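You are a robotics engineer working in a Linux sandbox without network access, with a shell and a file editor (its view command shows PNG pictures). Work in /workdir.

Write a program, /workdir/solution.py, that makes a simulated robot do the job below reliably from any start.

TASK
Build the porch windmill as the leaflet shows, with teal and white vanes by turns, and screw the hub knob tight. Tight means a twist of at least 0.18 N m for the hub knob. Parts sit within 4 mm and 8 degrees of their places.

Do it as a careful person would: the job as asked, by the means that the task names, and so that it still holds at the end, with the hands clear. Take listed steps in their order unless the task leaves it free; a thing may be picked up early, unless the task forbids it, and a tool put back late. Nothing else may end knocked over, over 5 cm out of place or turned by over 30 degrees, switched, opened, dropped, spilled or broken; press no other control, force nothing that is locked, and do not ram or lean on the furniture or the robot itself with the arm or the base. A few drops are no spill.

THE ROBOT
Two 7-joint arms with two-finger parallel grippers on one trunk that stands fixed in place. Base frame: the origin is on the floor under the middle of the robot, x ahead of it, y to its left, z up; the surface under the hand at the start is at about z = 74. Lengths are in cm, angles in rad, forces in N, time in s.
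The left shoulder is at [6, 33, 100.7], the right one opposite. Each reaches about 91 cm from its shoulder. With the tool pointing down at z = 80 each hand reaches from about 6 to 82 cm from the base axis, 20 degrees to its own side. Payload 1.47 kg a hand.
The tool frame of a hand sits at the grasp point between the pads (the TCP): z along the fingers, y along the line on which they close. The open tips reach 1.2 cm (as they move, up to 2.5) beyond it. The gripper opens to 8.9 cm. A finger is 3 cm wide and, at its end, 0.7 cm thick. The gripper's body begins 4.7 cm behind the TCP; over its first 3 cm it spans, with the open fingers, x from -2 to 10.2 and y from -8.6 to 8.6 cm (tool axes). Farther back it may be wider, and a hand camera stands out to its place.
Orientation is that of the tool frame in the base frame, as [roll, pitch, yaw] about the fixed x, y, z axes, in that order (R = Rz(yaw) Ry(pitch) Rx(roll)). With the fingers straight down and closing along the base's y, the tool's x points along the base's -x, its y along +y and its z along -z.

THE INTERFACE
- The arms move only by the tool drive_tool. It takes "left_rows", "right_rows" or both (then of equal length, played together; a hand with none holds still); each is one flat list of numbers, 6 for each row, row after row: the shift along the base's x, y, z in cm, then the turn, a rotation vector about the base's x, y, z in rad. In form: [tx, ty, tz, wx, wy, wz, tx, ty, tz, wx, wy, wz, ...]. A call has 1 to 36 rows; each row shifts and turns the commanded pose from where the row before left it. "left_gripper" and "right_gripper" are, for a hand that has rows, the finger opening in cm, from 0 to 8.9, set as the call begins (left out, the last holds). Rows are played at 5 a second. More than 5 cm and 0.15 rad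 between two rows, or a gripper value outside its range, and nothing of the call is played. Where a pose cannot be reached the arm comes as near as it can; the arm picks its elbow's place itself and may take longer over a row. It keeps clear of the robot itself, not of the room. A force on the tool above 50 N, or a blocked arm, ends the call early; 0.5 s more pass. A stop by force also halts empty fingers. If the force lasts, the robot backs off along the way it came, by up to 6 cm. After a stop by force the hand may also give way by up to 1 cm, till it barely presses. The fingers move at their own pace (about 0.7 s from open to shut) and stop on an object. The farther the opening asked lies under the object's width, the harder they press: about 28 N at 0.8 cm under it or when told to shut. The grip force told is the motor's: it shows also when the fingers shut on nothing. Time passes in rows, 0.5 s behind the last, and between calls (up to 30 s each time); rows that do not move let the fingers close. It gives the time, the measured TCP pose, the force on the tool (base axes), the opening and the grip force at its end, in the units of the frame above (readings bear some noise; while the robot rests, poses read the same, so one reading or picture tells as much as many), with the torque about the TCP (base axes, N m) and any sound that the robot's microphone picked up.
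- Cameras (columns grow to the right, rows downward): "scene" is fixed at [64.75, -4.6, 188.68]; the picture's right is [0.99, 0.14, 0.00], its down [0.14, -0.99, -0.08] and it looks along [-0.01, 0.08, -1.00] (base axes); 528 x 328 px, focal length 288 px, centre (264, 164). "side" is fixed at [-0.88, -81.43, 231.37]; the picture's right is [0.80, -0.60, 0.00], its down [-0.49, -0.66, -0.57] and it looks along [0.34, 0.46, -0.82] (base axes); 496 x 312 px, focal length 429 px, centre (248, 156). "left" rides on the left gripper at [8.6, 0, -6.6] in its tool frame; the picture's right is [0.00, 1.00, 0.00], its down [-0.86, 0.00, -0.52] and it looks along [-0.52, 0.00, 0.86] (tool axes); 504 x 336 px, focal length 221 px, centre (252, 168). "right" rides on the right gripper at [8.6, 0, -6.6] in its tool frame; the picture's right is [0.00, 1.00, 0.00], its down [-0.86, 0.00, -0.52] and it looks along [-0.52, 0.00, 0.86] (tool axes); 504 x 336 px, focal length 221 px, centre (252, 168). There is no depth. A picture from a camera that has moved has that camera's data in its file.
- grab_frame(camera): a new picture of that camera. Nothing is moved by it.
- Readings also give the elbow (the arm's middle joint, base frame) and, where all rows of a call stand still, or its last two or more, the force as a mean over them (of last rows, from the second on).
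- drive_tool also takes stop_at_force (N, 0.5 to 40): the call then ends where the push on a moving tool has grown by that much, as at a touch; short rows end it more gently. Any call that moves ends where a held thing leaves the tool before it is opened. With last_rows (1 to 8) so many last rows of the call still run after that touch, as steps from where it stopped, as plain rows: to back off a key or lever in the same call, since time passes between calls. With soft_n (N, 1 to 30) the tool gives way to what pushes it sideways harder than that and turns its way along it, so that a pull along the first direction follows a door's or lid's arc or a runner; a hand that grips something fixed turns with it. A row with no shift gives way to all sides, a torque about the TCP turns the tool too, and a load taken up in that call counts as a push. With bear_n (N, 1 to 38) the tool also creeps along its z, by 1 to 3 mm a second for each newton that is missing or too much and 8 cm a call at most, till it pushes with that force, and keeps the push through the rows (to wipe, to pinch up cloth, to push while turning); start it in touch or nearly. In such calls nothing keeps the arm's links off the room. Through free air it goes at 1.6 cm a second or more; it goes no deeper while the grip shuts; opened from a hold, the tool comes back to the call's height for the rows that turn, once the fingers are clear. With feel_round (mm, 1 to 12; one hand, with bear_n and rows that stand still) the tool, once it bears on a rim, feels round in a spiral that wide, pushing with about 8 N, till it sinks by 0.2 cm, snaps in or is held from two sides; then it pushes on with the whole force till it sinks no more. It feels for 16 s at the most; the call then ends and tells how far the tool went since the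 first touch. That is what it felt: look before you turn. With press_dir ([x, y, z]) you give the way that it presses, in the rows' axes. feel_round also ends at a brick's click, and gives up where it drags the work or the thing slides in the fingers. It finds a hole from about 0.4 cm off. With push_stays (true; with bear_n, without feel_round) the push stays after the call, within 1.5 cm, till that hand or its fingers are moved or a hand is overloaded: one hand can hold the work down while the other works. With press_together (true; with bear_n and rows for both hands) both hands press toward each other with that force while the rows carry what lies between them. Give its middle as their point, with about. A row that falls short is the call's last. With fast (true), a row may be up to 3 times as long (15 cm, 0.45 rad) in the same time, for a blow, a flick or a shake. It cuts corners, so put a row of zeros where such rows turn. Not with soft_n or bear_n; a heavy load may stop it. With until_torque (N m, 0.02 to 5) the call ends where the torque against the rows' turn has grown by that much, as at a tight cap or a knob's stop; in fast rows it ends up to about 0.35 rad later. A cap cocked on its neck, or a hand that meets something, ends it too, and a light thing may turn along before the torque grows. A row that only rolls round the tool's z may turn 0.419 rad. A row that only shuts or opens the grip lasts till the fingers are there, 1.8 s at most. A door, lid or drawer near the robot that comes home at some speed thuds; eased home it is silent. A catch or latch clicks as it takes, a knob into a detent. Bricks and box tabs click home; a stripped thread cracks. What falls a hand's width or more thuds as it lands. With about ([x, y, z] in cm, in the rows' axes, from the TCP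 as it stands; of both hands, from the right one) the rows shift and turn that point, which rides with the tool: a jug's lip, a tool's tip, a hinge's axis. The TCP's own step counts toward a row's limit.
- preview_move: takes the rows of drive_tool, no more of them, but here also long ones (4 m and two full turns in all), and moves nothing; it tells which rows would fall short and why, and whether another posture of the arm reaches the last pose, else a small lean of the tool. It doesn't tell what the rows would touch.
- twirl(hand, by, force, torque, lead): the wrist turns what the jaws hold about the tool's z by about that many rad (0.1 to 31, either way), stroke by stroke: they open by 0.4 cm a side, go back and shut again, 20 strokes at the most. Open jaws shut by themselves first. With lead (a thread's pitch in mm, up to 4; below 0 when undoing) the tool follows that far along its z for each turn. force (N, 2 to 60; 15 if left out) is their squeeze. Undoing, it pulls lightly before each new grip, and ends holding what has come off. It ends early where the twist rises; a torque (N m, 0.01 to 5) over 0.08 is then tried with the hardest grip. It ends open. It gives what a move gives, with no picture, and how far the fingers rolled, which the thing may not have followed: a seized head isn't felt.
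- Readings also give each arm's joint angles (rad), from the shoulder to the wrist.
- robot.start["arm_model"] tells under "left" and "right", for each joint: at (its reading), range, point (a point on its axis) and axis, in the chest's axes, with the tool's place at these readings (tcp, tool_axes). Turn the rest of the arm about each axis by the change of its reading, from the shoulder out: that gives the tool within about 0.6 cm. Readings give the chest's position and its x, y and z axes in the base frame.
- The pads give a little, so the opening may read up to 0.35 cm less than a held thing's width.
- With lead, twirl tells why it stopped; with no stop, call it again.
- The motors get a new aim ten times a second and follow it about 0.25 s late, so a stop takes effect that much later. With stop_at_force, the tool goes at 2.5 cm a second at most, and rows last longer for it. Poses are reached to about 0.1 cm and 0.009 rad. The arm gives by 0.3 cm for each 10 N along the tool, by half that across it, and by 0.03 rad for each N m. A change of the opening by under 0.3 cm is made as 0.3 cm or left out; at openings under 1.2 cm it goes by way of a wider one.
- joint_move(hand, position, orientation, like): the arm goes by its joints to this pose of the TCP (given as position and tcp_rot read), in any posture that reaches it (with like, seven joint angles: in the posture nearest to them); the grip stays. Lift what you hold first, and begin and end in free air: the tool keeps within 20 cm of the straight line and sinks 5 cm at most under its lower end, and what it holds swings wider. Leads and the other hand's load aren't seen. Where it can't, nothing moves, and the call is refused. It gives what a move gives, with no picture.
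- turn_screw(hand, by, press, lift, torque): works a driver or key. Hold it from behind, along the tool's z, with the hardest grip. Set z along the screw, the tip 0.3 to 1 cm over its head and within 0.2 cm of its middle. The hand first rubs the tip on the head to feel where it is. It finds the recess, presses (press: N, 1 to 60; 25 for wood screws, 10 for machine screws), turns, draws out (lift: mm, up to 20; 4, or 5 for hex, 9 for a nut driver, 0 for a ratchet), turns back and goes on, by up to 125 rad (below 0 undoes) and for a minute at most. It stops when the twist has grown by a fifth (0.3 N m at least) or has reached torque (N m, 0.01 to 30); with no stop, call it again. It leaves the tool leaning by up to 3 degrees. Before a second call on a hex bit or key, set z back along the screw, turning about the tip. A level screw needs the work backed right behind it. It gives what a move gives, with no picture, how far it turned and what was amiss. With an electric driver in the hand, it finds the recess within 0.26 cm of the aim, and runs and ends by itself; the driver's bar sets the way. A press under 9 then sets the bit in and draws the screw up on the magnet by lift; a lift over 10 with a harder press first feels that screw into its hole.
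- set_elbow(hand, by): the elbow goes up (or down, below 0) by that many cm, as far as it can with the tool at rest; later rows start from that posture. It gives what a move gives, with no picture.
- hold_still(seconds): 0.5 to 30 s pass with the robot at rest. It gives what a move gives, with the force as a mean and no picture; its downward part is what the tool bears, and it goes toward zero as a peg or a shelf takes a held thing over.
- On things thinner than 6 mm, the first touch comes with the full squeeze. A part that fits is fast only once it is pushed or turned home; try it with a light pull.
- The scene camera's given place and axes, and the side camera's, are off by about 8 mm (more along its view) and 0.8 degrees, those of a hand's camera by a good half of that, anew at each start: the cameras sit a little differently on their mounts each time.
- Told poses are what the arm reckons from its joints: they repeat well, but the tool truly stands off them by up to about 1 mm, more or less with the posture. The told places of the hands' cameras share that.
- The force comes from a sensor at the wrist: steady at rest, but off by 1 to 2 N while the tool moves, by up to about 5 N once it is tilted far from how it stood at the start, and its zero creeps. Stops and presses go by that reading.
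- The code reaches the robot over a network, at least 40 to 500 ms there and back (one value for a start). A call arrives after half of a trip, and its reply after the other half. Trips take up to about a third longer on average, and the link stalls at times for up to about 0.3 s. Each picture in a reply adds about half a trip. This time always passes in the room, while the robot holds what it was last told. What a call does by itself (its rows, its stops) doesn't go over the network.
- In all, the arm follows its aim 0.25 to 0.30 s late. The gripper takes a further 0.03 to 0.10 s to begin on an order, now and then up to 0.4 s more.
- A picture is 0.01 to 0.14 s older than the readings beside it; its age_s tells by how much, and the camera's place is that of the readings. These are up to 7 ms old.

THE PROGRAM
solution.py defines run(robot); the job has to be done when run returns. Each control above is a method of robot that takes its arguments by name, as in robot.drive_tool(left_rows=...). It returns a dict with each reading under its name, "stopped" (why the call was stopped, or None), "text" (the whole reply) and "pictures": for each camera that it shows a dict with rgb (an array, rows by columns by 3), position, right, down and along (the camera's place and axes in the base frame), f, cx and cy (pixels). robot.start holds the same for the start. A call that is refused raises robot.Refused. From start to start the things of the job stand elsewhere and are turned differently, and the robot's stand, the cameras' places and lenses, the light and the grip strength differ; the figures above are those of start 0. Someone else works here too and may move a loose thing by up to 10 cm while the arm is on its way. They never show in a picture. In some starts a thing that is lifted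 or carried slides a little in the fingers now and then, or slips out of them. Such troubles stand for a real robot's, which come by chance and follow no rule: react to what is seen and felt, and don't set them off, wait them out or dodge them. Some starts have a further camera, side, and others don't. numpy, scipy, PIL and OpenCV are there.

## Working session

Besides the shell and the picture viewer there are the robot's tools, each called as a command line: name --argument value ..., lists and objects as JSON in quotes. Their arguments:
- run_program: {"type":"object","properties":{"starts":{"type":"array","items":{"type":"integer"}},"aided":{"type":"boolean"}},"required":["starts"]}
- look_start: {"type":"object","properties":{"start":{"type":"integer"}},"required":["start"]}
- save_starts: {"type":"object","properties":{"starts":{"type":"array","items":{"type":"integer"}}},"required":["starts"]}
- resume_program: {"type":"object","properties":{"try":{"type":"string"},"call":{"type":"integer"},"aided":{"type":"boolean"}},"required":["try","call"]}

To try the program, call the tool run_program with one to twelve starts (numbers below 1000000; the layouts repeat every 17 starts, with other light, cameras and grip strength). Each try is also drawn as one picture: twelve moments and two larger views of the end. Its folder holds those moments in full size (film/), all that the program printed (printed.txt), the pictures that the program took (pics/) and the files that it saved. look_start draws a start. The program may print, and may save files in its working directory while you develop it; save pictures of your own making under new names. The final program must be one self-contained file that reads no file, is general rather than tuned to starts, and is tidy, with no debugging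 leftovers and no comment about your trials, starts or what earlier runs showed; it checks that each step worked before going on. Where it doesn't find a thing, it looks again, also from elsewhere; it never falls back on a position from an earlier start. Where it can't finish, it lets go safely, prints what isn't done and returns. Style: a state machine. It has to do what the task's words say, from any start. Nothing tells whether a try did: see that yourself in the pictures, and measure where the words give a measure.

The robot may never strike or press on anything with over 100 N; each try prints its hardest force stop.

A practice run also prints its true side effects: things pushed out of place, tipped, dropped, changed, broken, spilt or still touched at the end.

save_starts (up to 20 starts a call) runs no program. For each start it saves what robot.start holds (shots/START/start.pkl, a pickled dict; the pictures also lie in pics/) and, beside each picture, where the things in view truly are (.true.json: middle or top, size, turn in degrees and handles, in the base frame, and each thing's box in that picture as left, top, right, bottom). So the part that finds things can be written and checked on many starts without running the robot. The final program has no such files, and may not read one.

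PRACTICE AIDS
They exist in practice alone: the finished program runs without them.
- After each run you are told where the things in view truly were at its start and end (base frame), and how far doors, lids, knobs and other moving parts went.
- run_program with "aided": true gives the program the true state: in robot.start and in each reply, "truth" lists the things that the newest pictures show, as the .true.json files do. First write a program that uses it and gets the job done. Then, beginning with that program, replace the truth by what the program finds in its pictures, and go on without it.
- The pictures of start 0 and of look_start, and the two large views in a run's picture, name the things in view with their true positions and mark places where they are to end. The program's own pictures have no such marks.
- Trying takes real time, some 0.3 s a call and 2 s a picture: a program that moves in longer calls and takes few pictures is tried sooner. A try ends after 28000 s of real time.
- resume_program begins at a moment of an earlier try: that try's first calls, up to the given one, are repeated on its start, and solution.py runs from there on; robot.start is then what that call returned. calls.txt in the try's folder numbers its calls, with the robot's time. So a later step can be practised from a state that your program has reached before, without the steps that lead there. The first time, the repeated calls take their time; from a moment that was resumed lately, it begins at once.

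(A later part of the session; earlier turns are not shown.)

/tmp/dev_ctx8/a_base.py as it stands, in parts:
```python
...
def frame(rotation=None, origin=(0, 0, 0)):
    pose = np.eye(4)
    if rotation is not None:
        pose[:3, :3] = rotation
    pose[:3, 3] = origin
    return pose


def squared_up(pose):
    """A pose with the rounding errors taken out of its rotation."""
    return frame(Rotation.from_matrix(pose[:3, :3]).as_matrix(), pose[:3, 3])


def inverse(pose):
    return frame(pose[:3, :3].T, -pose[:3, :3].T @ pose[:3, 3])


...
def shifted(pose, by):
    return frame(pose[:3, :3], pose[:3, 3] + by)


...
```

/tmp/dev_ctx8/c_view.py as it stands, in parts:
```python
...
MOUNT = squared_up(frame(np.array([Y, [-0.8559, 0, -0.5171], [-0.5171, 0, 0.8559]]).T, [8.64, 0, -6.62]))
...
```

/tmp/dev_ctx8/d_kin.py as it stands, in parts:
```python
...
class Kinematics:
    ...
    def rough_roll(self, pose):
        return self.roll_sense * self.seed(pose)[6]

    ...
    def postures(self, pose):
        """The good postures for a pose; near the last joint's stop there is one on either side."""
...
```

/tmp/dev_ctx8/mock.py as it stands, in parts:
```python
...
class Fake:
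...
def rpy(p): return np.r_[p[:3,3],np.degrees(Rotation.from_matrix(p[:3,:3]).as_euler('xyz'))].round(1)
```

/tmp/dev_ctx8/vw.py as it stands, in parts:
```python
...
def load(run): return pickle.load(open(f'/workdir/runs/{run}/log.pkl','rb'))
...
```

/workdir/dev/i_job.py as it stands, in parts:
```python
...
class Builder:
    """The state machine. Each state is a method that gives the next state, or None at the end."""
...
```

run_program --starts '[210,211,212,213,214,215,216,217,218,219,220,221]' --aided false

```text
start 210: the program ran to its end; ended at 843 s after 489 calls; force stops 0; side effects: none; picture: runs/035_start210/film.png
truly, at the start (base frame, cm): windmill back middle [63.0, 7.0, 78.7], turned -90.0 degrees; windmill vane middle [55.0, 27.0, 76.3], turned 0.0 degrees; windmill vane middle [71.0, 27.0, 76.3], turned 0.0 degrees; windmill vane middle [55.0, 36.7, 76.3], turned 0.0 degrees; windmill vane middle [71.0, 36.7, 76.3], turned 0.0 degrees; windmill vane middle [55.0, 46.4, 76.3], turned 0.0 degrees; windmill vane middle [71.0, 46.4, 76.3], turned 0.0 degrees; windmill vane middle [51.0, -14.5, 76.3], turned -90.0 degrees; windmill vane middle [50.6, -29.1, 76.3], turned 121.0 degrees; spoked hoop middle [69.2, -18.0, 76.1], turned -90.0 degrees; hub disc middle [79.5, -37.2, 75.3], turned 163.0 degrees; barn star middle [65.3, -35.0, 75.3], turned -2.0 degrees; hub knob middle [59.0, -31.5, 76.0], turned -90.0 degrees; project board middle [63.0, 7.0, 74.4], turned -90.0 degrees
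truly, at the end (base frame, cm): windmill back middle [63.0, 7.0, 78.7], turned -90.0 degrees; windmill vane middle [71.1, 7.1, 77.1], turned 2.0 degrees; windmill vane middle [68.7, 12.7, 77.1], turned 45.0 degrees; windmill vane middle [68.8, 1.3, 77.1], turned -44.0 degrees; windmill vane middle [63.0, 15.0, 77.1], turned 90.0 degrees; windmill vane middle [63.0, -1.1, 77.1], turned -90.0 degrees; windmill vane middle [55.0, 7.0, 77.1], turned 179.0 degrees; windmill vane middle [57.3, 1.3, 77.1], turned -136.0 degrees; windmill vane middle [57.4, 12.7, 77.1], turned 135.0 degrees; spoked hoop middle [63.1, 7.0, 78.7], turned -90.0 degrees; hub disc middle [63.1, 7.0, 80.4], turned 135.0 degrees; barn star middle [62.9, 7.1, 81.3], turned 55.0 degrees; hub knob middle [63.0, 7.0, 82.9], turned 41.0 degrees; yellow t-shirt middle [56.7, -52.9, 77.4], its own corners (two of the hem, then the upper outer ends) [[66.4, -49.7, 74.3], [57.1, -49.4, 74.1], [49.8, -45.7, 74.4], [60.1, -62.4, 74.1]], the middle of its top edge [47.2, -57.0, 75.1], 23% lying open
the windmill is built; the knob took 0.30 N m

start 211: the program ran to its end; ended at 528 s after 326 calls; force stops 0; side effects: none; picture: runs/035_start211/film.png
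truly, at the start (base frame, cm): windmill back middle [62.7, -7.0, 78.7], turned -89.0 degrees; windmill vane middle [54.3, 12.8, 76.3], turned 1.0 degrees; windmill vane middle [70.3, 13.2, 76.3], turned 1.0 degrees; windmill vane middle [54.0, 22.5, 76.3], turned 1.0 degrees; windmill vane middle [70.0, 22.9, 76.3], turned 1.0 degrees; windmill vane middle [53.8, 32.2, 76.3], turned 1.0 degrees; windmill vane middle [72.3, 36.0, 76.3], turned 133.0 degrees; windmill vane middle [51.0, -32.1, 76.3], turned -16.0 degrees; windmill vane middle [45.4, -46.4, 76.1], turned 140.0 degrees; spoked hoop middle [69.5, -31.9, 76.1], turned -89.0 degrees; hub disc middle [78.3, -47.7, 75.4], turned -138.0 degrees; barn star middle [66.8, -51.0, 75.4], turned -56.0 degrees; hub knob middle [60.2, -58.2, 75.3], turned -90.0 degrees; project board middle [62.7, -7.0, 74.4], turned -89.0 degrees
truly, at the end (base frame, cm): windmill back middle [62.7, -7.0, 78.7], turned -89.0 degrees; windmill vane middle [54.7, -7.2, 77.1], turned -178.0 degrees; windmill vane middle [56.8, -1.4, 77.1], turned 137.0 degrees; windmill vane middle [57.1, -12.8, 77.1], turned -133.0 degrees; windmill vane middle [62.9, -15.0, 77.1], turned -89.0 degrees; windmill vane middle [62.5, 1.1, 77.1], turned 91.0 degrees; windmill vane middle [70.8, -6.8, 77.1], turned 2.0 degrees; windmill vane middle [68.2, -1.2, 77.1], turned 47.0 degrees; windmill vane middle [45.4, -46.4, 76.1], turned 140.0 degrees; spoked hoop middle [69.5, -31.9, 76.1], turned -89.0 degrees; hub disc middle [78.3, -47.7, 75.4], turned -138.0 degrees; barn star middle [66.8, -51.0, 75.4], turned -56.0 degrees; hub knob middle [60.2, -58.2, 75.3], turned -90.0 degrees; yellow t-shirt middle [56.7, -67.9, 77.4], its own corners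 (two of the hem, then the upper outer ends) [[66.4, -64.7, 74.3], [57.2, -64.4, 74.1], [49.8, -60.7, 74.4], [60.1, -77.4, 74.1]], the middle of its top edge [47.2, -72.0, 75.1], 23% lying open
setback: the right hand did not get to its goal: joint_move was refused: it found no way there; nothing moved
setback: the right hand did not get to its goal: joint_move was refused: it found no way there; nothing moved
setback: the right hand did not get to its goal: joint_move was refused: it found no way there; nothing moved
setback: the right hand did not get to its goal: joint_move was refused: it found no way there; nothing moved
setback: the right hand did not get to its goal: joint_move was refused: it found no way there; nothing moved
setback: the right hand did not get to its goal: joint_move was refused: it found no way there; nothing moved
setback: the right hand did not get to its goal: joint_move was refused: it found no way there; nothing moved
setback: the right hand did not get to its goal: joint_move was refused: it found no way there; nothing moved
setback: the right hand did not get to its goal: joint_move was refused: it found no way there; nothing moved
setback: the right hand did not get to its goal: joint_move was refused: it found no way there; nothing moved
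setback: the right hand did not get to its goal: joint_move was refused: it found no way there; nothing moved
not fitted: white vane, hoop, disc, star, knob; the hub knob is not known to be tight

start 212: the program ran to its end; ended at 961 s after 502 calls; force stops 0; side effects: none; picture: runs/035_start212/film.png
truly, at the start (base frame, cm): windmill back middle [63.1, 11.1, 78.7], turned -91.0 degrees; windmill vane middle [55.3, 31.2, 76.3], turned -1.0 degrees; windmill vane middle [71.3, 31.0, 76.3], turned -1.0 degrees; windmill vane middle [55.5, 40.9, 76.3], turned -1.0 degrees; windmill vane middle [71.5, 40.7, 76.3], turned -1.0 degrees; windmill vane middle [55.6, 50.6, 76.3], turned -1.0 degrees; windmill vane middle [71.2, 55.5, 76.2], turned 63.0 degrees; windmill vane middle [50.9, -10.2, 76.3], turned -91.0 degrees; windmill vane middle [47.6, -33.0, 76.2], turned -63.0 degrees; spoked hoop middle [69.0, -13.9, 76.1], turned -91.0 degrees; hub disc middle [78.7, -32.3, 75.4], turned -156.0 degrees; barn star middle [64.5, -32.7, 75.3], turned -173.0 degrees; hub knob middle [58.0, -29.2, 76.0], turned -63.0 degrees; project board middle [63.1, 11.1, 74.4], turned -91.0 degrees
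truly, at the end (base frame, cm): windmill back middle [63.0, 11.0, 78.7], turned -91.0 degrees; windmill vane middle [71.1, 11.0, 77.1], turned 0.0 degrees; windmill vane middle [68.8, 16.7, 77.1], turned 44.0 degrees; windmill vane middle [68.6, 5.2, 77.1], turned -47.0 degrees; windmill vane middle [63.1, 19.1, 77.1], turned 89.0 degrees; windmill vane middle [62.9, 3.0, 77.1], turned -91.0 degrees; windmill vane middle [55.0, 11.1, 77.1], turned 179.0 degrees; windmill vane middle [57.3, 16.8, 77.1], turned 135.0 degrees; windmill vane middle [57.2, 5.4, 77.1], turned -136.0 degrees; spoked hoop middle [63.0, 11.0, 78.7], turned -91.0 degrees; hub disc middle [63.0, 11.0, 80.4], turned -111.0 degrees; barn star middle [63.1, 10.7, 81.3], turned -161.0 degrees; hub knob middle [63.0, 11.0, 82.9], turned -108.0 degrees; yellow t-shirt middle [56.7, -47.9, 77.4], its own corners (two of the hem, then the upper outer ends) [[66.4, -44.7, 74.3], [57.1, -44.4, 74.1], [49.8, -40.7, 74.4], [60.1, -57.4, 74.1]], the middle of its top edge [47.2, -52.0, 75.1], 23% lying open
the windmill is built; the knob took 0.28 N m

start 213: the program ran to its end; ended at 868 s after 565 calls; force stops 0; side effects: none; picture: runs/035_start213/film.png
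truly, at the start (base frame, cm): windmill back middle [62.2, 8.1, 78.7], turned -90.0 degrees; windmill vane middle [54.3, 28.2, 76.3], turned 0.0 degrees; windmill vane middle [70.3, 28.1, 76.3], turned 0.0 degrees; windmill vane middle [54.3, 37.9, 76.3], turned 0.0 degrees; windmill vane middle [70.3, 37.8, 76.3], turned 0.0 degrees; windmill vane middle [54.3, 47.6, 76.3], turned 0.0 degrees; windmill vane middle [78.9, 51.7, 76.3], turned -58.0 degrees; windmill vane middle [50.9, -15.8, 76.3], turned 13.0 degrees; windmill vane middle [48.4, -35.1, 76.3], turned -87.0 degrees; spoked hoop middle [68.4, -16.9, 76.1], turned -90.0 degrees; hub disc middle [76.1, -36.3, 75.3], turned 72.0 degrees; barn star middle [65.9, -31.7, 75.3], turned -90.0 degrees; hub knob middle [59.3, -34.4, 76.0], turned 85.0 degrees
truly, at the end (base frame, cm): windmill back middle [62.3, 8.0, 78.7], turned -91.0 degrees; windmill vane middle [70.4, 7.9, 77.1], turned -1.0 degrees; windmill vane middle [56.6, 13.8, 77.1], turned 135.0 degrees; windmill vane middle [68.2, 13.6, 77.1], turned 43.0 degrees; windmill vane middle [62.5, 16.1, 77.1], turned 88.0 degrees; windmill vane middle [62.0, -0.1, 77.1], turned -92.0 degrees; windmill vane middle [54.1, 8.0, 77.1], turned -180.0 degrees; windmill vane middle [67.9, 2.1, 77.1], turned -46.0 degrees; windmill vane middle [56.4, 2.3, 77.1], turned -136.0 degrees; spoked hoop middle [62.3, 8.0, 78.7], turned -91.0 degrees; hub disc middle [62.2, 7.9, 80.4], turned 117.0 degrees; barn star middle [62.6, 8.0, 81.3], turned -89.0 degrees; hub knob middle [62.3, 8.0, 82.9], turned 9.0 degrees; yellow t-shirt middle [56.7, -52.9, 77.4], its own corners (two of the hem, then the upper outer ends) [[66.4, -49.7, 74.3], [57.1, -49.4, 74.1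], [49.8, -45.7, 74.4], [60.1, -62.5, 74.1]], the middle of its top edge [47.2, -57.0, 75.1], 23% lying open
the windmill is built; the knob took 0.28 N m

start 214: the program ran to its end; ended at 837 s after 543 calls; force stops 0; side effects: none; picture: runs/035_start214/film.png
truly, at the start (base frame, cm): windmill back middle [63.2, 12.0, 78.7], turned -90.0 degrees; windmill vane middle [55.3, 32.0, 76.3], turned 0.0 degrees; windmill vane middle [71.3, 31.9, 76.3], turned 0.0 degrees; windmill vane middle [55.4, 41.7, 76.3], turned 0.0 degrees; windmill vane middle [71.4, 41.6, 76.3], turned 0.0 degrees; windmill vane middle [55.4, 51.4, 76.3], turned 0.0 degrees; windmill vane middle [76.4, 56.8, 75.4], turned -177.0 degrees; windmill vane middle [51.1, -9.4, 76.3], turned -90.0 degrees; windmill vane middle [46.6, -28.9, 76.3], turned -64.0 degrees; spoked hoop middle [69.3, -13.0, 76.1], turned -90.0 degrees; hub disc middle [76.2, -32.9, 75.2], turned 45.0 degrees; barn star middle [66.8, -27.8, 75.3], turned -90.0 degrees; hub knob middle [60.4, -30.8, 76.0], turned -55.0 degrees; project board middle [63.2, 12.0, 74.4], turned -90.0 degrees
truly, at the end (base frame, cm): windmill back middle [63.2, 12.0, 78.7], turned -91.0 degrees; windmill vane middle [71.4, 12.0, 77.1], turned 0.0 degrees; windmill vane middle [69.1, 17.7, 77.1], turned 44.0 degrees; windmill vane middle [68.8, 6.2, 77.1], turned -46.0 degrees; windmill vane middle [63.3, 20.1, 77.1], turned 90.0 degrees; windmill vane middle [63.2, 4.0, 77.1], turned -90.0 degrees; windmill vane middle [55.1, 12.2, 77.1], turned 179.0 degrees; windmill vane middle [57.7, 18.0, 77.1], turned 132.0 degrees; windmill vane middle [57.6, 6.2, 77.1], turned -133.0 degrees; spoked hoop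 middle [63.3, 12.0, 78.7], turned -91.0 degrees; hub disc middle [63.3, 12.1, 80.4], turned 112.0 degrees; barn star middle [63.6, 12.1, 81.3], turned -88.0 degrees; hub knob middle [63.2, 12.0, 82.9], turned -108.0 degrees; yellow t-shirt middle [56.7, -47.9, 77.4], its own corners (two of the hem, then the upper outer ends) [[66.4, -44.7, 74.3], [57.1, -44.4, 74.1], [49.8, -40.7, 74.4], [60.1, -57.4, 74.1]], the middle of its top edge [47.2, -52.0, 75.1], 23% lying open
the windmill is built; the knob took 0.28 N m

start 215: the program ran to its end; ended at 830 s after 544 calls; force stops 0; side effects: none; picture: runs/035_start215/film.png
truly, at the start (base frame, cm): windmill back middle [62.1, 2.8, 78.7], turned -88.0 degrees; windmill vane middle [53.4, 22.5, 76.3], turned 2.0 degrees; windmill vane middle [70.7, 22.1, 76.3], turned 167.0 degrees; windmill vane middle [53.1, 32.2, 76.3], turned 2.0 degrees; windmill vane middle [69.1, 32.7, 76.3], turned 2.0 degrees; windmill vane middle [52.7, 41.9, 76.3], turned 2.0 degrees; windmill vane middle [77.4, 46.5, 76.3], turned -51.0 degrees; windmill vane middle [43.8, -24.0, 76.0], turned -172.0 degrees; windmill vane middle [51.4, -34.1, 76.3], turned -88.0 degrees; spoked hoop middle [69.2, -22.0, 76.1], turned -88.0 degrees; hub disc middle [77.8, -39.7, 75.4], turned -4.0 degrees; barn star middle [65.8, -41.3, 75.3], turned -64.0 degrees; hub knob middle [59.4, -35.9, 76.0], turned -88.0 degrees; project board middle [62.1, 2.8, 74.4], turned -88.0 degrees
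truly, at the end (base frame, cm): windmill back middle [62.1, 2.8, 78.7], turned -88.0 degrees; windmill vane middle [62.3, -5.3, 77.1], turned -89.0 degrees; windmill vane middle [67.7, 8.6, 77.1], turned 46.0 degrees; windmill vane middle [68.0, -2.8, 77.1], turned -44.0 degrees; windmill vane middle [61.9, 10.8, 77.1], turned 92.0 degrees; windmill vane middle [70.2, 3.0, 77.1], turned 2.0 degrees; windmill vane middle [54.1, 2.6, 77.1], turned -179.0 degrees; windmill vane middle [56.2, 8.3, 77.1], turned 138.0 degrees; windmill vane middle [56.6, -3.1, 77.1], turned -133.0 degrees; spoked hoop middle [62.1, 2.7, 78.7], turned -88.0 degrees; hub disc middle [62.2, 2.9, 80.4], turned 20.0 degrees; barn star middle [62.2, 3.1, 81.3], turned -16.0 degrees; hub knob middle [62.1, 2.8, 82.9], turned 52.0 degrees; yellow t-shirt middle [56.7, -57.9, 77.4], its own corners (two of the hem, then the upper outer ends) [[66.4, -54.7, 74.3], [57.1, -54.4, 74.1], [49.8, -50.7, 74.4], [60.1, -67.5, 74.1]], the middle of its top edge [47.2, -62.0, 75.1], 23% lying open
setback: the left hand did not get to its goal: stopped in row 6 (left hand): the held thing left the tool; the commanded pose is now the measured one
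setback: the right hand did not get to its goal: stopped in row 4 (right hand): the held thing left the tool; the commanded pose is now the measured one
the windmill is built; the knob took 0.30 N m

start 216: the program ran to its end; ended at 833 s after 483 calls; force stops 0; side effects: none; picture: runs/035_start216/film.png
truly, at the start (base frame, cm): windmill back middle [62.8, 2.1, 78.7], turned -90.0 degrees; windmill vane middle [55.0, 22.2, 76.3], turned 0.0 degrees; windmill vane middle [71.0, 22.1, 76.3], turned 0.0 degrees; windmill vane middle [55.1, 31.9, 76.3], turned 0.0 degrees; windmill vane middle [71.1, 31.8, 76.3], turned 0.0 degrees; windmill vane middle [55.1, 41.6, 76.3], turned 0.0 degrees; windmill vane middle [72.9, 40.6, 76.3], turned 8.0 degrees; windmill vane middle [51.3, -21.6, 76.3], turned 5.0 degrees; windmill vane middle [43.4, -38.7, 76.0], turned -157.0 degrees; spoked hoop middle [68.8, -22.9, 76.1], turned -90.0 degrees; hub disc middle [76.6, -39.9, 75.4], turned 61.0 degrees; barn star middle [67.7, -41.8, 75.3], turned 83.0 degrees; hub knob middle [58.3, -39.8, 76.0], turned 138.0 degrees; project board middle [62.8, 2.1, 74.4], turned -90.0 degrees
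truly, at the end (base frame, cm): windmill back middle [62.9, 2.0, 78.7], turned -98.0 degrees; windmill vane middle [61.9, -6.1, 77.1], turned -97.0 degrees; windmill vane middle [56.5, -3.1, 77.1], turned -141.0 degrees; windmill vane middle [69.4, 7.0, 77.1], turned 38.0 degrees; windmill vane middle [63.9, 10.1, 77.1], turned 83.0 degrees; windmill vane middle [71.0, 0.8, 77.1], turned -9.0 degrees; windmill vane middle [54.8, 3.0, 77.1], turned 174.0 degrees; windmill vane middle [67.9, -4.4, 77.1], turned -52.0 degrees; windmill vane middle [57.8, 8.4, 77.1], turned 129.0 degrees; spoked hoop middle [62.9, 2.0, 78.7], turned -98.0 degrees; hub disc middle [62.9, 2.0, 80.4], turned 98.0 degrees; barn star middle [62.7, 1.9, 81.3], turned 120.0 degrees; hub knob middle [62.9, 2.0, 82.9], turned -88.0 degrees; yellow t-shirt middle [56.7, -57.9, 77.4], its own corners (two of the hem, then the upper outer ends) [[66.4, -54.7, 74.3], [57.1, -54.4, 74.1], [49.8, -50.7, 74.4], [60.1, -67.4, 74.1]], the middle of its top edge [47.2, -62.0, 75.1], 23% lying open
setback: the right hand did not get to its goal: joint_move was refused: it found no way there; nothing moved
the windmill is built; the knob took 0.27 N m

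start 217: the program ran to its end; ended at 917 s after 593 calls; force stops 0; side effects: none; picture: runs/035_start217/film.png
truly, at the start (base frame, cm): windmill back middle [68.4, -7.7, 78.7], turned -90.0 degrees; windmill vane middle [60.4, 12.3, 76.3], turned 0.0 degrees; windmill vane middle [76.4, 12.3, 76.3], turned 0.0 degrees; windmill vane middle [60.5, 22.0, 76.3], turned 0.0 degrees; windmill vane middle [76.5, 22.0, 76.3], turned 0.0 degrees; windmill vane middle [53.4, 38.0, 75.5], turned -2.0 degrees; windmill vane middle [76.5, 31.7, 76.3], turned 0.0 degrees; windmill vane middle [56.3, -29.2, 76.3], turned -90.0 degrees; windmill vane middle [52.8, -42.5, 76.3], turned -34.0 degrees; spoked hoop middle [74.5, -32.7, 76.1], turned -90.0 degrees; hub disc middle [84.0, -52.7, 75.2], turned 71.0 degrees; barn star middle [72.0, -47.5, 75.3], turned -90.0 degrees; hub knob middle [63.4, -48.2, 76.0], turned -2.0 degrees; project board middle [68.4, -7.7, 74.4], turned -90.0 degrees; yellow t-shirt middle [61.7, -67.9, 77.4], its own corners (two of the hem, then the upper outer ends) [[71.4, -64.7, 74.3], [62.2, -64.4, 74.1], [54.8, -60.7, 74.4], [65.1, -77.4, 74.1]], the middle of its top edge [52.2, -72.0, 75.1], 23% lying open
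truly, at the end (base frame, cm): windmill back middle [68.3, -7.7, 78.7], turned -91.0 degrees; windmill vane middle [68.6, 0.3, 77.1], turned 88.0 degrees; windmill vane middle [74.2, -2.2, 77.1], turned 43.0 degrees; windmill vane middle [62.8, -1.9, 77.1], turned 134.0 degrees; windmill vane middle [76.4, -7.8, 77.1], turned -1.0 degrees; windmill vane middle [60.3, -7.6, 77.1], turned 179.0 degrees; windmill vane middle [68.2, -15.8, 77.1], turned -91.0 degrees; windmill vane middle [62.5, -13.3, 77.1], turned -136.0 degrees; windmill vane middle [73.9, -13.5, 77.1], turned -46.0 degrees; spoked hoop middle [68.3, -7.7, 78.7], turned -92.0 degrees; hub disc middle [68.3, -7.7, 80.4], turned 118.0 degrees; barn star middle [68.5, -7.5, 81.3], turned -18.0 degrees; hub knob middle [68.3, -7.7, 82.9], turned 128.0 degrees; yellow t-shirt middle [61.7, -67.9, 77.4], its own corners (two of the hem, then the upper outer ends) [[71.4, -64.7, 74.3], [62.2, -64.4, 74.1], [54.8, -60.7, 74.4], [65.1, -77.4, 74.1]], the middle of its top edge [52.2, -72.0, 75.1], 23% lying open
the windmill is built; the knob took 0.29 N m

start 218: the program ran to its end; ended at 904 s after 527 calls; force stops 0; side effects: none; picture: runs/035_start218/film.png
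truly, at the start (base frame, cm): windmill back middle [66.6, 6.8, 78.7], turned -90.0 degrees; windmill vane middle [58.7, 26.8, 76.3], turned 0.0 degrees; windmill vane middle [74.7, 26.7, 76.3], turned 0.0 degrees; windmill vane middle [58.7, 36.5, 76.3], turned 0.0 degrees; windmill vane middle [77.7, 35.6, 76.3], turned -10.0 degrees; windmill vane middle [58.7, 46.2, 76.3], turned 0.0 degrees; windmill vane middle [78.5, 48.7, 76.3], turned -9.0 degrees; windmill vane middle [54.5, -14.7, 76.3], turned -90.0 degrees; windmill vane middle [49.6, -28.1, 76.3], turned -20.0 degrees; spoked hoop middle [72.7, -18.3, 76.1], turned -90.0 degrees; hub disc middle [79.8, -34.0, 75.4], turned 104.0 degrees; barn star middle [70.2, -33.0, 75.3], turned -90.0 degrees; hub knob middle [64.5, -36.1, 76.0], turned 23.0 degrees; project board middle [66.6, 6.8, 74.4], turned -90.0 degrees
truly, at the end (base frame, cm): windmill back middle [66.6, 6.6, 78.7], turned -89.0 degrees; windmill vane middle [74.6, 6.8, 77.1], turned 1.0 degrees; windmill vane middle [72.2, 12.4, 77.1], turned 46.0 degrees; windmill vane middle [72.4, 1.1, 77.1], turned -44.0 degrees; windmill vane middle [66.4, 14.7, 77.1], turned 91.0 degrees; windmill vane middle [66.7, -1.4, 77.1], turned -89.0 degrees; windmill vane middle [58.5, 6.4, 77.1], turned -178.0 degrees; windmill vane middle [60.7, 12.2, 77.1], turned 137.0 degrees; windmill vane middle [60.9, 0.8, 77.1], turned -134.0 degrees; spoked hoop middle [66.5, 6.7, 78.7], turned -89.0 degrees; hub disc middle [66.5, 6.6, 80.4], turned 150.0 degrees; barn star middle [66.8, 6.7, 81.3], turned -87.0 degrees; hub knob middle [66.6, 6.6, 82.9], turned -142.0 degrees; yellow t-shirt middle [61.7, -52.9, 77.4], its own corners (two of the hem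, then the upper outer ends) [[71.4, -49.7, 74.3], [62.1, -49.4, 74.1], [54.8, -45.7, 74.4], [65.1, -62.5, 74.1]], the middle of its top edge [52.2, -57.0, 75.1], 23% lying open
the windmill is built; the knob took 0.31 N m

start 219: the program ran to its end; ended at 1025 s after 514 calls; force stops 0; side effects: none; picture: runs/035_start219/film.png
truly, at the start (base frame, cm): windmill back middle [63.0, 7.0, 78.7], turned -90.0 degrees; windmill vane middle [55.0, 27.0, 76.3], turned 0.0 degrees; windmill vane middle [71.0, 27.0, 76.3], turned 0.0 degrees; windmill vane middle [55.0, 36.7, 76.3], turned 0.0 degrees; windmill vane middle [71.0, 36.7, 76.3], turned 0.0 degrees; windmill vane middle [55.0, 46.4, 76.3], turned 0.0 degrees; windmill vane middle [74.9, 52.1, 76.1], turned 76.0 degrees; windmill vane middle [50.5, -18.9, 76.3], turned -25.0 degrees; windmill vane middle [45.6, -33.4, 76.3], turned -15.0 degrees; spoked hoop middle [69.2, -18.0, 76.1], turned -90.0 degrees; hub disc middle [81.4, -35.9, 75.2], turned 60.0 degrees; barn star middle [66.8, -32.8, 75.3], turned -90.0 degrees; hub knob middle [59.0, -31.5, 76.0], turned -90.0 degrees; project board middle [63.0, 7.0, 74.4], turned -90.0 degrees
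truly, at the end (base frame, cm): windmill back middle [63.0, 7.1, 78.7], turned -90.0 degrees; windmill vane middle [71.1, 7.2, 77.1], turned 0.0 degrees; windmill vane middle [57.3, 1.4, 77.1], turned -135.0 degrees; windmill vane middle [68.6, 12.9, 77.1], turned 46.0 degrees; windmill vane middle [63.0, 15.2, 77.1], turned 90.0 degrees; windmill vane middle [63.1, -1.0, 77.1], turned -89.0 degrees; windmill vane middle [54.9, 7.0, 77.1], turned -179.0 degrees; windmill vane middle [57.3, 12.8, 77.1], turned 135.0 degrees; windmill vane middle [68.8, 1.4, 77.1], turned -45.0 degrees; spoked hoop middle [63.1, 7.1, 78.7], turned -89.0 degrees; hub disc middle [63.0, 7.1, 80.4], turned 108.0 degrees; barn star middle [63.3, 7.1, 81.3], turned -87.0 degrees; hub knob middle [63.0, 7.1, 82.9], turned 52.0 degrees; yellow t-shirt middle [56.7, -52.9, 77.4], its own corners (two of the hem, then the upper outer ends) [[66.4, -49.7, 74.3], [57.1, -49.4, 74.1], [49.8, -45.7, 74.4], [60.1, -62.5, 74.1]], the middle of its top edge [47.2, -57.0, 75.1], 23% lying open
setback: the left hand did not get to its goal: stopped in row 7 (left hand): the held thing left the tool; the commanded pose is now the measured one
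the windmill is built; the knob took 0.28 N m

start 220: the program ran to its end; ended at 790 s after 476 calls; force stops 0; side effects: none; picture: runs/035_start220/film.png
truly, at the start (base frame, cm): windmill back middle [62.7, 2.8, 78.7], turned -90.0 degrees; windmill vane middle [54.6, 22.7, 76.3], turned 0.0 degrees; windmill vane middle [70.6, 22.8, 76.3], turned 0.0 degrees; windmill vane middle [54.5, 32.4, 76.3], turned 0.0 degrees; windmill vane middle [70.5, 32.5, 76.3], turned 0.0 degrees; windmill vane middle [54.5, 42.1, 76.3], turned 0.0 degrees; windmill vane middle [70.5, 42.2, 76.3], turned 0.0 degrees; windmill vane middle [49.3, -22.2, 76.3], turned 2.0 degrees; windmill vane middle [42.9, -34.5, 75.7], turned 121.0 degrees; spoked hoop middle [69.0, -22.2, 76.1], turned -90.0 degrees; hub disc middle [75.5, -41.1, 75.4], turned 42.0 degrees; barn star middle [65.6, -41.4, 75.3], turned -25.0 degrees; hub knob middle [58.8, -35.8, 76.0], turned -90.0 degrees; project board middle [62.7, 2.8, 74.4], turned -90.0 degrees
truly, at the end (base frame, cm): windmill back middle [62.7, 2.8, 78.7], turned -90.0 degrees; windmill vane middle [62.6, -5.3, 77.1], turned -90.0 degrees; windmill vane middle [57.0, -3.0, 77.1], turned -135.0 degrees; windmill vane middle [68.4, 8.5, 77.1], turned 45.0 degrees; windmill vane middle [62.7, 10.8, 77.1], turned 90.0 degrees; windmill vane middle [70.7, 2.9, 77.1], turned 1.0 degrees; windmill vane middle [54.6, 2.7, 77.1], turned -180.0 degrees; windmill vane middle [68.4, -2.9, 77.1], turned -44.0 degrees; windmill vane middle [56.9, 8.5, 77.1], turned 135.0 degrees; spoked hoop middle [62.6, 2.8, 78.7], turned -90.0 degrees; hub disc middle [62.7, 2.7, 80.4], turned 87.0 degrees; barn star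 middle [62.4, 3.0, 81.3], turned 54.0 degrees; hub knob middle [62.7, 2.8, 82.9], turned 52.0 degrees; yellow t-shirt middle [56.7, -57.9, 77.4], its own corners (two of the hem, then the upper outer ends) [[66.4, -54.7, 74.3], [57.1, -54.4, 74.1], [49.8, -50.7, 74.4], [60.1, -67.4, 74.1]], the middle of its top edge [47.2, -62.0, 75.1], 23% lying open
the windmill is built; the knob took 0.29 N m

start 221: the program ran to its end; ended at 790 s after 465 calls; force stops 0; side effects: none; picture: runs/035_start221/film.png
truly, at the start (base frame, cm): windmill back middle [63.5, 2.1, 78.7], turned -90.0 degrees; windmill vane middle [55.6, 22.1, 76.3], turned 0.0 degrees; windmill vane middle [73.3, 20.5, 76.3], turned -31.0 degrees; windmill vane middle [55.7, 31.8, 76.3], turned 0.0 degrees; windmill vane middle [71.7, 31.7, 76.3], turned 0.0 degrees; windmill vane middle [55.7, 41.5, 76.3], turned 0.0 degrees; windmill vane middle [75.9, 44.4, 76.3], turned 12.0 degrees; windmill vane middle [51.3, -19.3, 76.3], turned -90.0 degrees; windmill vane middle [49.2, -39.8, 76.3], turned -65.0 degrees; spoked hoop middle [69.5, -23.0, 76.1], turned -90.0 degrees; hub disc middle [80.0, -37.5, 75.4], turned 176.0 degrees; barn star middle [67.3, -38.9, 75.3], turned 88.0 degrees; hub knob middle [58.1, -39.4, 76.0], turned 28.0 degrees; project board middle [63.5, 2.1, 74.4], turned -90.0 degrees
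truly, at the end (base frame, cm): windmill back middle [63.3, 2.0, 78.7], turned -91.0 degrees; windmill vane middle [63.2, -6.2, 77.1], turned -91.0 degrees; windmill vane middle [69.1, 7.6, 77.1], turned 44.0 degrees; windmill vane middle [68.9, -4.0, 77.1], turned -48.0 degrees; windmill vane middle [63.3, 10.0, 77.1], turned 90.0 degrees; windmill vane middle [71.4, 1.5, 77.1], turned -4.0 degrees; windmill vane middle [55.2, 1.9, 77.1], turned -179.0 degrees; windmill vane middle [57.6, -3.9, 77.1], turned -133.0 degrees; windmill vane middle [57.5, 7.5, 77.1], turned 138.0 degrees; spoked hoop middle [63.3, 1.9, 78.7], turned -91.0 degrees; hub disc middle [63.3, 2.0, 80.4], turned -160.0 degrees; barn star middle [63.1, 1.9, 81.3], turned 127.0 degrees; hub knob middle [63.3, 2.0, 82.9], turned 158.0 degrees; yellow t-shirt middle [56.7, -57.9, 77.4], its own corners (two of the hem, then the upper outer ends) [[66.4, -54.7, 74.3], [57.1, -54.4, 74.1], [49.8, -50.7, 74.4], [60.1, -67.4, 74.1]], the middle of its top edge [47.2, -62.0, 75.1], 23% lying open
the windmill is built; the knob took 0.27 N m
```

```bash
cd /workdir && ls runs/035_start211 && tail -75 runs/035_start211/calls.txt | cut -c1-330
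```

```text
calls.txt
film
film.png
pics
printed.txt
solution.py
241 388.2 s drive_tool
242 390.2 s drive_tool
243 390.4 s grab_frame
244 391.7 s drive_tool
245 395.0 s drive_tool
246 397.5 s drive_tool
247 398.8 s drive_tool
248 400.1 s drive_tool
249 401.4 s drive_tool
250 403.1 s drive_tool
251 403.2 s grab_frame
252 405.4 s drive_tool
253 408.7 s joint_move
254 410.0 s drive_tool
255 410.2 s grab_frame
256 413.3 s drive_tool
257 415.2 s joint_move
258 416.9 s drive_tool
259 417.1 s grab_frame
260 418.6 s drive_tool
261 421.2 s drive_tool
262 421.4 s grab_frame
263 422.8 s drive_tool
264 424.2 s drive_tool
265 425.3 s drive_tool
266 425.4 s grab_frame
267 426.7 s drive_tool
268 431.2 s drive_tool
269 432.4 s drive_tool
270 432.6 s grab_frame
271 433.9 s drive_tool
272 437.2 s drive_tool
273 438.3 s drive_tool
274 439.4 s drive_tool
275 441.9 s drive_tool
276 443.1 s drive_tool
277 444.4 s drive_tool
278 445.7 s drive_tool
279 447.4 s drive_tool
280 447.6 s grab_frame
281 450.0 s drive_tool
282 454.7 s joint_move
283 456.0 s drive_tool
284 457.8 s joint_move
285 459.1 s drive_tool
286 459.2 s grab_frame
287 461.4 s drive_tool
288 466.4 s joint_move
289 468.1 s drive_tool
290 468.3 s grab_frame
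291 470.3 s drive_tool
292 473.2 s drive_tool
293 473.4 s grab_frame
294 474.8 s drive_tool
295 476.2 s drive_tool
296 477.2 s drive_tool
297 477.4 s grab_frame
298 481.0 s drive_tool
299 482.5 s drive_tool
300 484.4 s drive_tool
301 486.2 s drive_tool
302 488.0 s drive_tool
303 489.9 s drive_tool
304 491.8 s drive_tool
305 493.7 s drive_tool
306 495.5 s drive_tool
307 497.4 s drive_tool
308 499.5 s drive_tool
309 507.9 s drive_tool
310 515.8 s drive_tool
311 519.2 s drive_tool
312 520.5 s drive_tool
313 521.8 s drive_tool
314 526.2 s joint_move
315 527.5 s drive_tool
```

View /workdir/runs/035_start211/film.png

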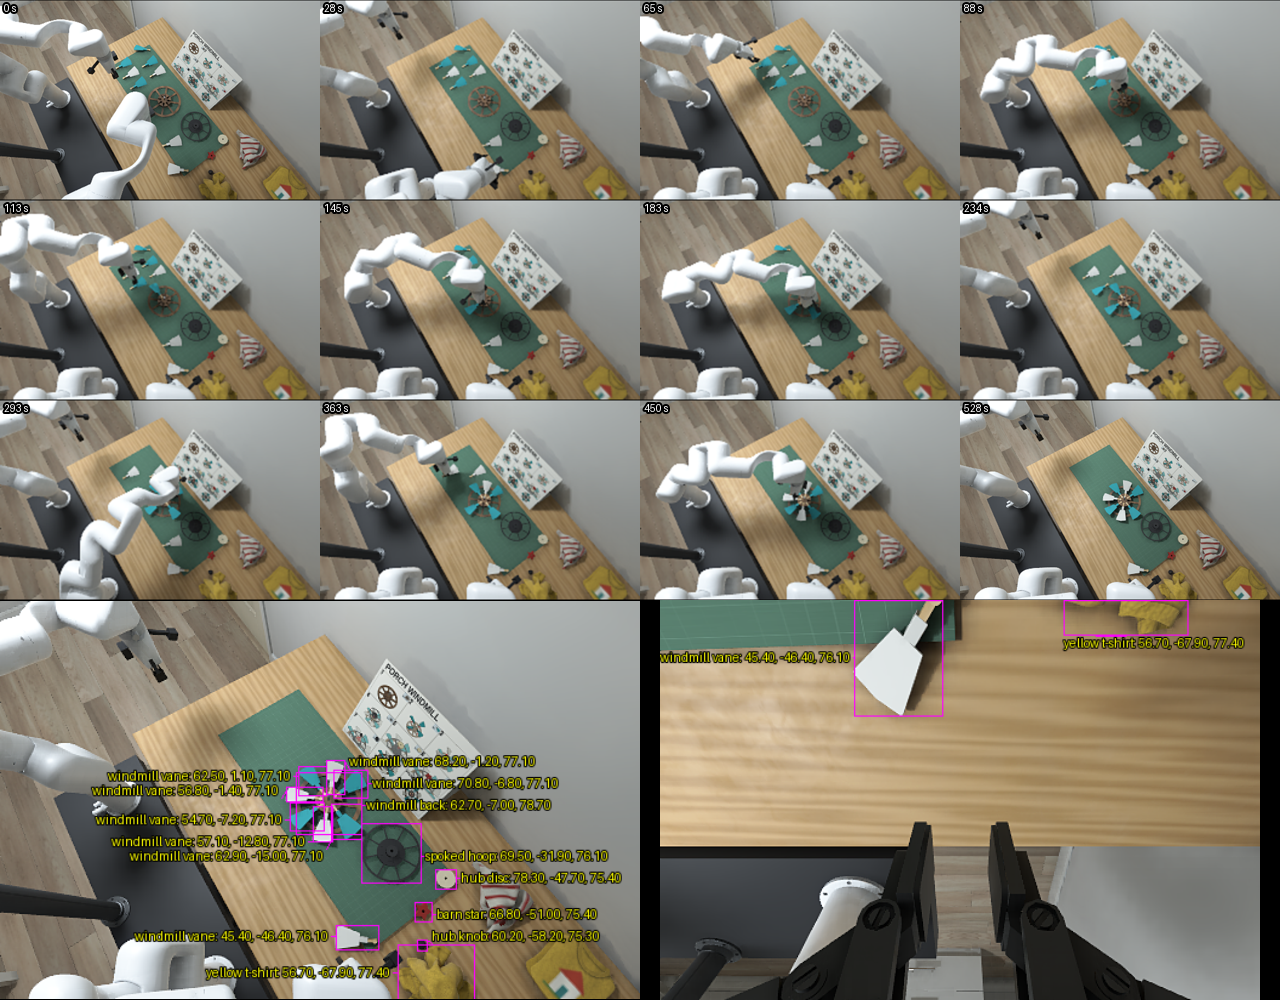

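```bash
cd /workdir && ls runs/035_start211/pics | tail -12; cat dev/env.py dev/mock.py dev/x_dev.py; grep -h -B6 -A6 "refused" runs/03[0-4]_*/out.txt | cut -c1-200 | head -120
```

```text
309_left.json
309_left.png
319_left.json
319_left.png
326_right.json
326_right.png
330_right.json
330_right.png
333_right.json
333_right.png
338_right.json
338_right.png
import sys,pickle,glob,time,os
sys.path.insert(0,'/workdir/dev')
for _f in sorted(glob.glob('/workdir/dev/[a-k]_*.py')): exec(compile(open(_f).read(),_f,'exec'))
from vw import *
np.set_printoptions(precision=3,suppress=True,linewidth=200)
def views_of(L,cams=None):
    cams=cams or {'left':Camera(),'right':Camera()}; out=[]
    for e in L:
        if e['cam'] in cams:
            v=View(e['pic'],cams[e['cam']],e['read'][e['cam']+'_opening'],np.array(e['read'][e['cam']+'_position'])); v.name=e['name']; v.hand=e['cam']; out.append(v)
    return out,cams
def truth_of(L):
    T={}
    for e in L:
        for t in e['truth'] or []:
            if not any(k[0]==t['name'] and np.linalg.norm(np.array(k[1])-t['centre'])<1 for k in T): T[(t['name'],tuple(t['centre']))]=t
    return list(T.values())
def overlay(v,things,sc=3,crop=True,**k):
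    im=cv2.resize(np.clip(255*(v.rgb/255)**.7,0,255).astype(np.uint8),None,fx=sc,fy=sc,interpolation=cv2.INTER_CUBIC); U=[]
    for shape,pose in things:
        P,g,o,w=v.edge_offsets(shape,pose,2,**k); uv=v.project(P); U.append(uv)
        for a,b,ww in zip(uv,o,w): cv2.circle(im,tuple(int(x) for x in ((a+.5)*sc-.5)*16),14,(255,255,0) if ww>.2 and abs(b)<.8 else (255,0,255),-1,cv2.LINE_AA,4)
    U=np.concatenate(U)
    if not crop or not len(U): return im
    lo=np.maximum(U.min(0)-12,0).astype(int)*sc; hi=(U.max(0)+12).astype(int)*sc
    return im[lo[1]:hi[1],lo[0]:hi[0]]
KINDS=(*VANES,HOOP,DISC,STAR,KNOB); KN={k.name:k for k in (BACK,*KINDS)}
def logged(L,i):
    e=L[i]; c=Camera(); j=min((j for j in range(len(L)) if L[j]['cam']==e['cam'] and 'correction' in L[j]),key=lambda j:abs(i-j))
    c.correction=L[j]['correction']; c.gains=L[j]['gains']
    return View(e['pic'],c,e['read'][e['cam']+'_opening'],np.array(e['read'][e['cam']+'_position']))
def crop(v,p,r,sc,things=(),gamma=.5,**k):
    im=cv2.resize(np.clip(255*(v.rgb/255)**gamma,0,255).astype(np.uint8),None,fx=sc,fy=sc,interpolation=cv2.INTER_CUBIC)
    for shape,pose in things:
        P,g,o,w=v.edge_offsets(shape,pose,2,**k)
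        for a,b,ww in zip(v.project(P),o,w): cv2.circle(im,tuple(int(x) for x in ((a+.5)*sc-.5)*16),16,(255,255,0) if ww>.2 and abs(b)<.8 else (255,0,255),-1,cv2.LINE_AA,4)
    u=v.project(p); im=cv2.copyMakeBorder(im,r*sc,r*sc,r*sc,r*sc,cv2.BORDER_CONSTANT); u=(np.clip(u,0,v.size-1)*sc).astype(int)
    return im[u[1]:u[1]+2*r*sc,u[0]:u[0]+2*r*sc]
exec(open('/workdir/dev/env.py').read())
def note(*a): pass
def tw(a,b):
    t=twist_between(a,b); return np.r_[t[:3],np.degrees(t[3:])]
def keep(t): pass
def draw(*a): pass
class Fake:
    def __init__(s,start): s.start=start
def rebuilt(run,layout):
    """Builder with the table made from a run's survey pictures."""
    B=Builder(Fake(pickle.load(open(f'/workdir/shots/{layout}/start.pkl','rb')))); L=load(run); n=2*len(SURVEY_SPOTS)
    V,cams=views_of(L[:n+2],{h.name:h.camera for h in B.hands})
    for h in cams: find_fingers([v for v in V[:n] if v.hand==h])
    _,spot,yaw=next(BACK.sightings(V[:n],75.0,0.2,1))
    back=calibrate(V[:n],BACK.shape,flat_pose([*spot[:2],75.0],wrap(yaw,EIGHTH))); back=calibrate(V,BACK.shape,back)
    B.table=Table(V[:n],flat_pose(back[:3,3],wrap(yaw_of(back),EIGHTH))); B.V=V; B.L=L
    return B
def place_hand(B,hand,pose):
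    j=hand.kinematics.postures(pose)[0]; r=B.rig.readings=dict(B.rig.readings)
    r[hand.name+'_joint angles']=j; r[hand.name+'_position']=pose[:3,3]; r[hand.name+'_tcp_rot']=Rotation.from_matrix(pose[:3,:3]).as_euler('xyz'); hand.aim=pose
def rpy(p): return np.r_[p[:3,3],np.degrees(Rotation.from_matrix(p[:3,:3]).as_euler('xyz'))].round(1)


import pickle, os, time, traceback
np.set_printoptions(precision=2, suppress=True, linewidth=250)
DEV = dict(out=None, n=0, log=[], spy=None)
TRUE_NAMES = {'teal vane': 'windmill vane', 'white vane': 'windmill vane', 'hoop': 'spoked hoop', 'disc': 'hub disc', 'star': 'barn star', 'knob': 'hub knob', 'back': 'windmill back'}
def note(*a):
    a = [round(float(x), 2) if isinstance(x, (float, np.floating)) else x for x in a]
    if DEV['out'] is None: DEV['out'] = open('out.txt', 'w')
    print(*a, file=DEV['out']); DEV['out'].flush()
def tw(a, b):
    t = twist_between(a, b); return np.r_[t[:3], np.degrees(t[3:])]
def keep(table):
    DEV['table'] = dict(ground=table.ground.astype(np.float16), clutter=table.clutter.astype(np.float16), bare=table.bare, heights=table.heights().astype(np.float16))
def draw(view, kind, pose):
    e = DEV['log'][view.index]; e.setdefault('fits', []).append((kind.name, pose)); e['correction'] = view.camera.correction; e['gains'] = view.camera.gains
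    note('   #%d' % view.index)
def truth(hand, kind):
    if not DEV['spy'].start.get('truth'): return ''
    T = [t for t in hand.rig.robot.r.grab_frame(camera=hand.name).get('truth') or [] if t['name'] == TRUE_NAMES[kind.name]]
    if not T: return ''
    t = min(T, key=lambda t: np.linalg.norm(np.array(t['centre']) - hand.pose[:3, 3]))
    return 'TRUE', t['centre'], t['yaw'], t['tilt']
_look = Hand.look
def look(self):
    v = _look(self); v.index = len(DEV['log']) - 1; return v
Hand.look = look
class Spy:
    def __init__(s, robot):
        s.r = robot; s.start = robot.start; s.Refused = robot.Refused; s.last = robot.start; s.calls = 0
    def __getattr__(s, control):
        def f(**a):
            rep = getattr(s.r, control)(**a); s.calls += 1
            if control == 'grab_frame':
                DEV['log'].append(dict(name=str(len(DEV['log'])), cam=a['camera'], pic=rep['pictures'][a['camera']], truth=rep.get('truth'), read={k: v for k, v in s.last.items() if k not in ('pictures', 'text', 'truth', 'arm_model')}))
            else:
                s.last = rep
                extra = [l for l in rep['text'].split('\n') if not any(k in l for k in ('left_', 'right_', 'chest', 'time_s', 'joints allow', 'changed by as much', 'torque grew', 'stops so far'))]
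                if extra: note('   !!', rep['time_s'], control, extra)
            return rep
        return f
_select = Builder.select
def select(self):
    T = self.table; P = lambda parts: [(p.kind.name, p.pose, p.match) for p in parts]
    DEV.setdefault('snaps', []).append(dict(calls=DEV['spy'].calls, time=self.rig.readings['time_s'], back=T.back, fitted=P(T.fitted), loose=P(T.loose), hand=self.hand.name,
        hands=[(h.camera.correction, h.camera.gains, list(h.camera.offsets), h.aim, h.parked) for h in self.hands]))
    DEV['maps'] = dict(ground=T.ground, clutter=T.clutter, bare=T.bare, middle=T.middle, level=T.level)
    note('   snap', DEV['spy'].calls, len(T.fitted))
    return _select(self)
Builder.select = select
_run = run
def run(robot):
    DEV['spy'] = Spy(robot); t0 = time.process_time()
    try: _run(DEV['spy'])
    except Exception: note(traceback.format_exc()); raise
    finally:
        note('cpu', time.process_time() - t0)
        pickle.dump(DEV['log'], open('log.pkl', 'wb')); pickle.dump((DEV.get('maps'), DEV.get('snaps')), open('snaps.pkl', 'wb'))
hold [ 0.1  -0.07 -0.01  0.12  0.02  0.58] [0.43 0.81 0.77] 1.33
   #64
== hover 402.2
no way 87.38 2.69 [ 50.7  -40.03  81.52] [70.46 -1.6  86.95] -2.71
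no way 87.42 -3.59 [ 50.7  -40.03  81.52] [70.46 -1.6  86.95] -2.71
way None
SETBACK the right hand did not get to its goal: joint_move was refused: it found no way there; nothing moved 
== recover 404.0
== stage 405.4
no way 83.52 1.37 [ 50.7  -40.04  93.59] [ 44.28 -13.19  81.45] -2.72
no way 83.52 -4.92 [ 50.7  -40.04  93.59] [ 44.28 -13.19  81.45] -2.72
way None
hold [-0.01  0.05 -0.01  0.12 -0.12 -0.33] [0.69 0.71 0.68 0.66 0.65 0.09 0.21] 1.33
--
back [ 0.   -0.01  0.04  0.    0.    0.01] 0.9
seated [-0.05 -0.02  0.02  0.02 -0.11  0.12] 0.95 
   #67
== select 408.0
   snap 287 7
== inspect 408.0
SETBACK the right hand did not get to its goal: joint_move was refused: it found no way there; nothing moved 
== recover 414.3
recover [ 37.95 -52.01 101.49]
== review 418.7
back [-0.03 -0.03 -0.04  0.    0.   -0.02] 0.92
review [0.89 0.86 0.83 0.86 0.94 0.95 0.93]
== select 426.3
```

```bash
cd /workdir && cat > /tmp/r211.py <<'EOF'
exec(open('/workdir/dev/mock.py').read())
import json
B=Builder(Fake(pickle.load(open('/workdir/shots/7/start.pkl','rb'))))
h=B.hands[1]
print(h.kinematics.low,h.kinematics.high,h.kinematics.shoulder)
for n in ('326','330','333','338'):
    j=json.load(open(f'/workdir/runs/035_start211/pics/{n}_right.json'))
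    if n=='326': print(j)
    axes=np.array([j['right'],j['down'],j['along']]).T
    tool=squared_up(frame(axes,j['position']))@inverse(MOUNT)
    print(n,rpy(tool),h.kinematics.rough_roll(tool),h.kinematics.postures(tool))
    for dz in (12,15,18,24,30,40):
        if n=='338': print('   ',dz,h.kinematics.postures(shifted(tool,dz*Z)))
EOF
python3 /tmp/r211.py; grep -l refused runs/0[23]*/out.txt runs/03*/printed.txt; cat runs/035_start216/calls.txt | awk '{d=$2-p; p=$2; if (d>5.5) print $0, d}'
```

```text
[-3.054 -2.025 -3.054 -0.052 -3.054 -1.658 -3.054] [3.054 2.059 3.054 3.159 3.054 3.107 3.054] [  6.043 -32.998 100.69 ]
{'position': [41.59, -44.95, 99.05], 'right': [0.0041, -1.0, -0.0021], 'down': [-1.0, -0.0041, 0.0065], 'along': [-0.0065, 0.0021, -1.0], 'f': 221.1, 'cx': 252.0, 'cy': 168.0, 'age_s': 0.039}
326 [  37.6  -44.9   88.9 -179.9  -30.8    0.2] -0.5573763329306787 [array([-0.365, -0.628, -0.007,  3.013,  0.648,  0.312, -0.951])]
330 [ 45.  -48.2  84.5 168.   14.7 139.8] -2.897574744557623 [array([-1.097, -0.13 ,  0.749,  2.643,  0.625,  0.337,  2.911]), array([ 0.551, -0.184, -0.993,  2.676, -0.047,  0.267, -2.88 ])]
333 [ 47.  -48.3  78.7 168.6  13.9 139.9] -2.8741365545130657 [array([-0.25 ,  0.145, -0.054,  2.573,  0.672,  0.158,  2.864]), array([-1.201,  0.201,  0.775,  2.613, -0.06 ,  0.102, -2.863])]
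338 [ 47.  -48.3  81.7 168.6  13.9 140. ] -2.87457630133063 [array([ 0.482,  0.074, -0.805,  2.576,  0.619,  0.26 ,  2.923]), array([-1.664,  0.148,  1.246,  2.609, -0.044,  0.201, -2.866])]
    12 [array([ 0.021, -0.275, -0.413,  2.496,  0.016,  0.609, -2.872]), array([-1.418, -0.44 ,  0.971,  2.449,  0.731,  0.785,  2.887])]
    15 [array([-0.052, -0.314, -0.336,  2.444,  0.022,  0.705, -2.868]), array([-1.44 , -0.514,  0.941,  2.396,  0.739,  0.906,  2.884])]
    18 [array([-0.102, -0.344, -0.281,  2.384,  0.03 ,  0.798, -2.866]), array([-1.475, -0.575,  0.918,  2.334,  0.744,  1.021,  2.881])]
    24 [array([-0.169, -0.375, -0.21 ,  2.242,  0.045,  0.977, -2.863]), array([-1.57 , -0.66 ,  0.884,  2.189,  0.753,  1.237,  2.876])]
    30 [array([-0.216, -0.371, -0.164,  2.07 ,  0.06 ,  1.147, -2.861]), array([-1.694, -0.706,  0.864,  2.014,  0.769,  1.44 ,  2.871])]
    40 [array([-0.283, -0.29 , -0.11 ,  1.71 ,  0.088,  1.431, -2.86 ]), array([-1.994, -0.729,  0.863,  1.642,  0.853,  1.788,  2.864])]
runs/023_start38/out.txt
runs/024_start56/out.txt
runs/026_start63/out.txt
runs/027_start80/out.txt
runs/028_start103/out.txt
runs/030_start124/out.txt
runs/031_start131/out.txt
runs/030_start124/printed.txt
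runs/031_start131/printed.txt
runs/032_start175/printed.txt
runs/032_start182/printed.txt
runs/035_start211/printed.txt
runs/035_start216/printed.txt
38 70.4 s joint_move 13
139 232.9 s drive_tool 6
272 455.5 s drive_tool 8
292 490.6 s joint_move 6
297 502.5 s drive_tool 6.7
430 726.3 s drive_tool 6.2
437 744.9 s drive_tool 7.8
444 761.3 s drive_tool 5.9
460 796.6 s drive_tool 6.2
```

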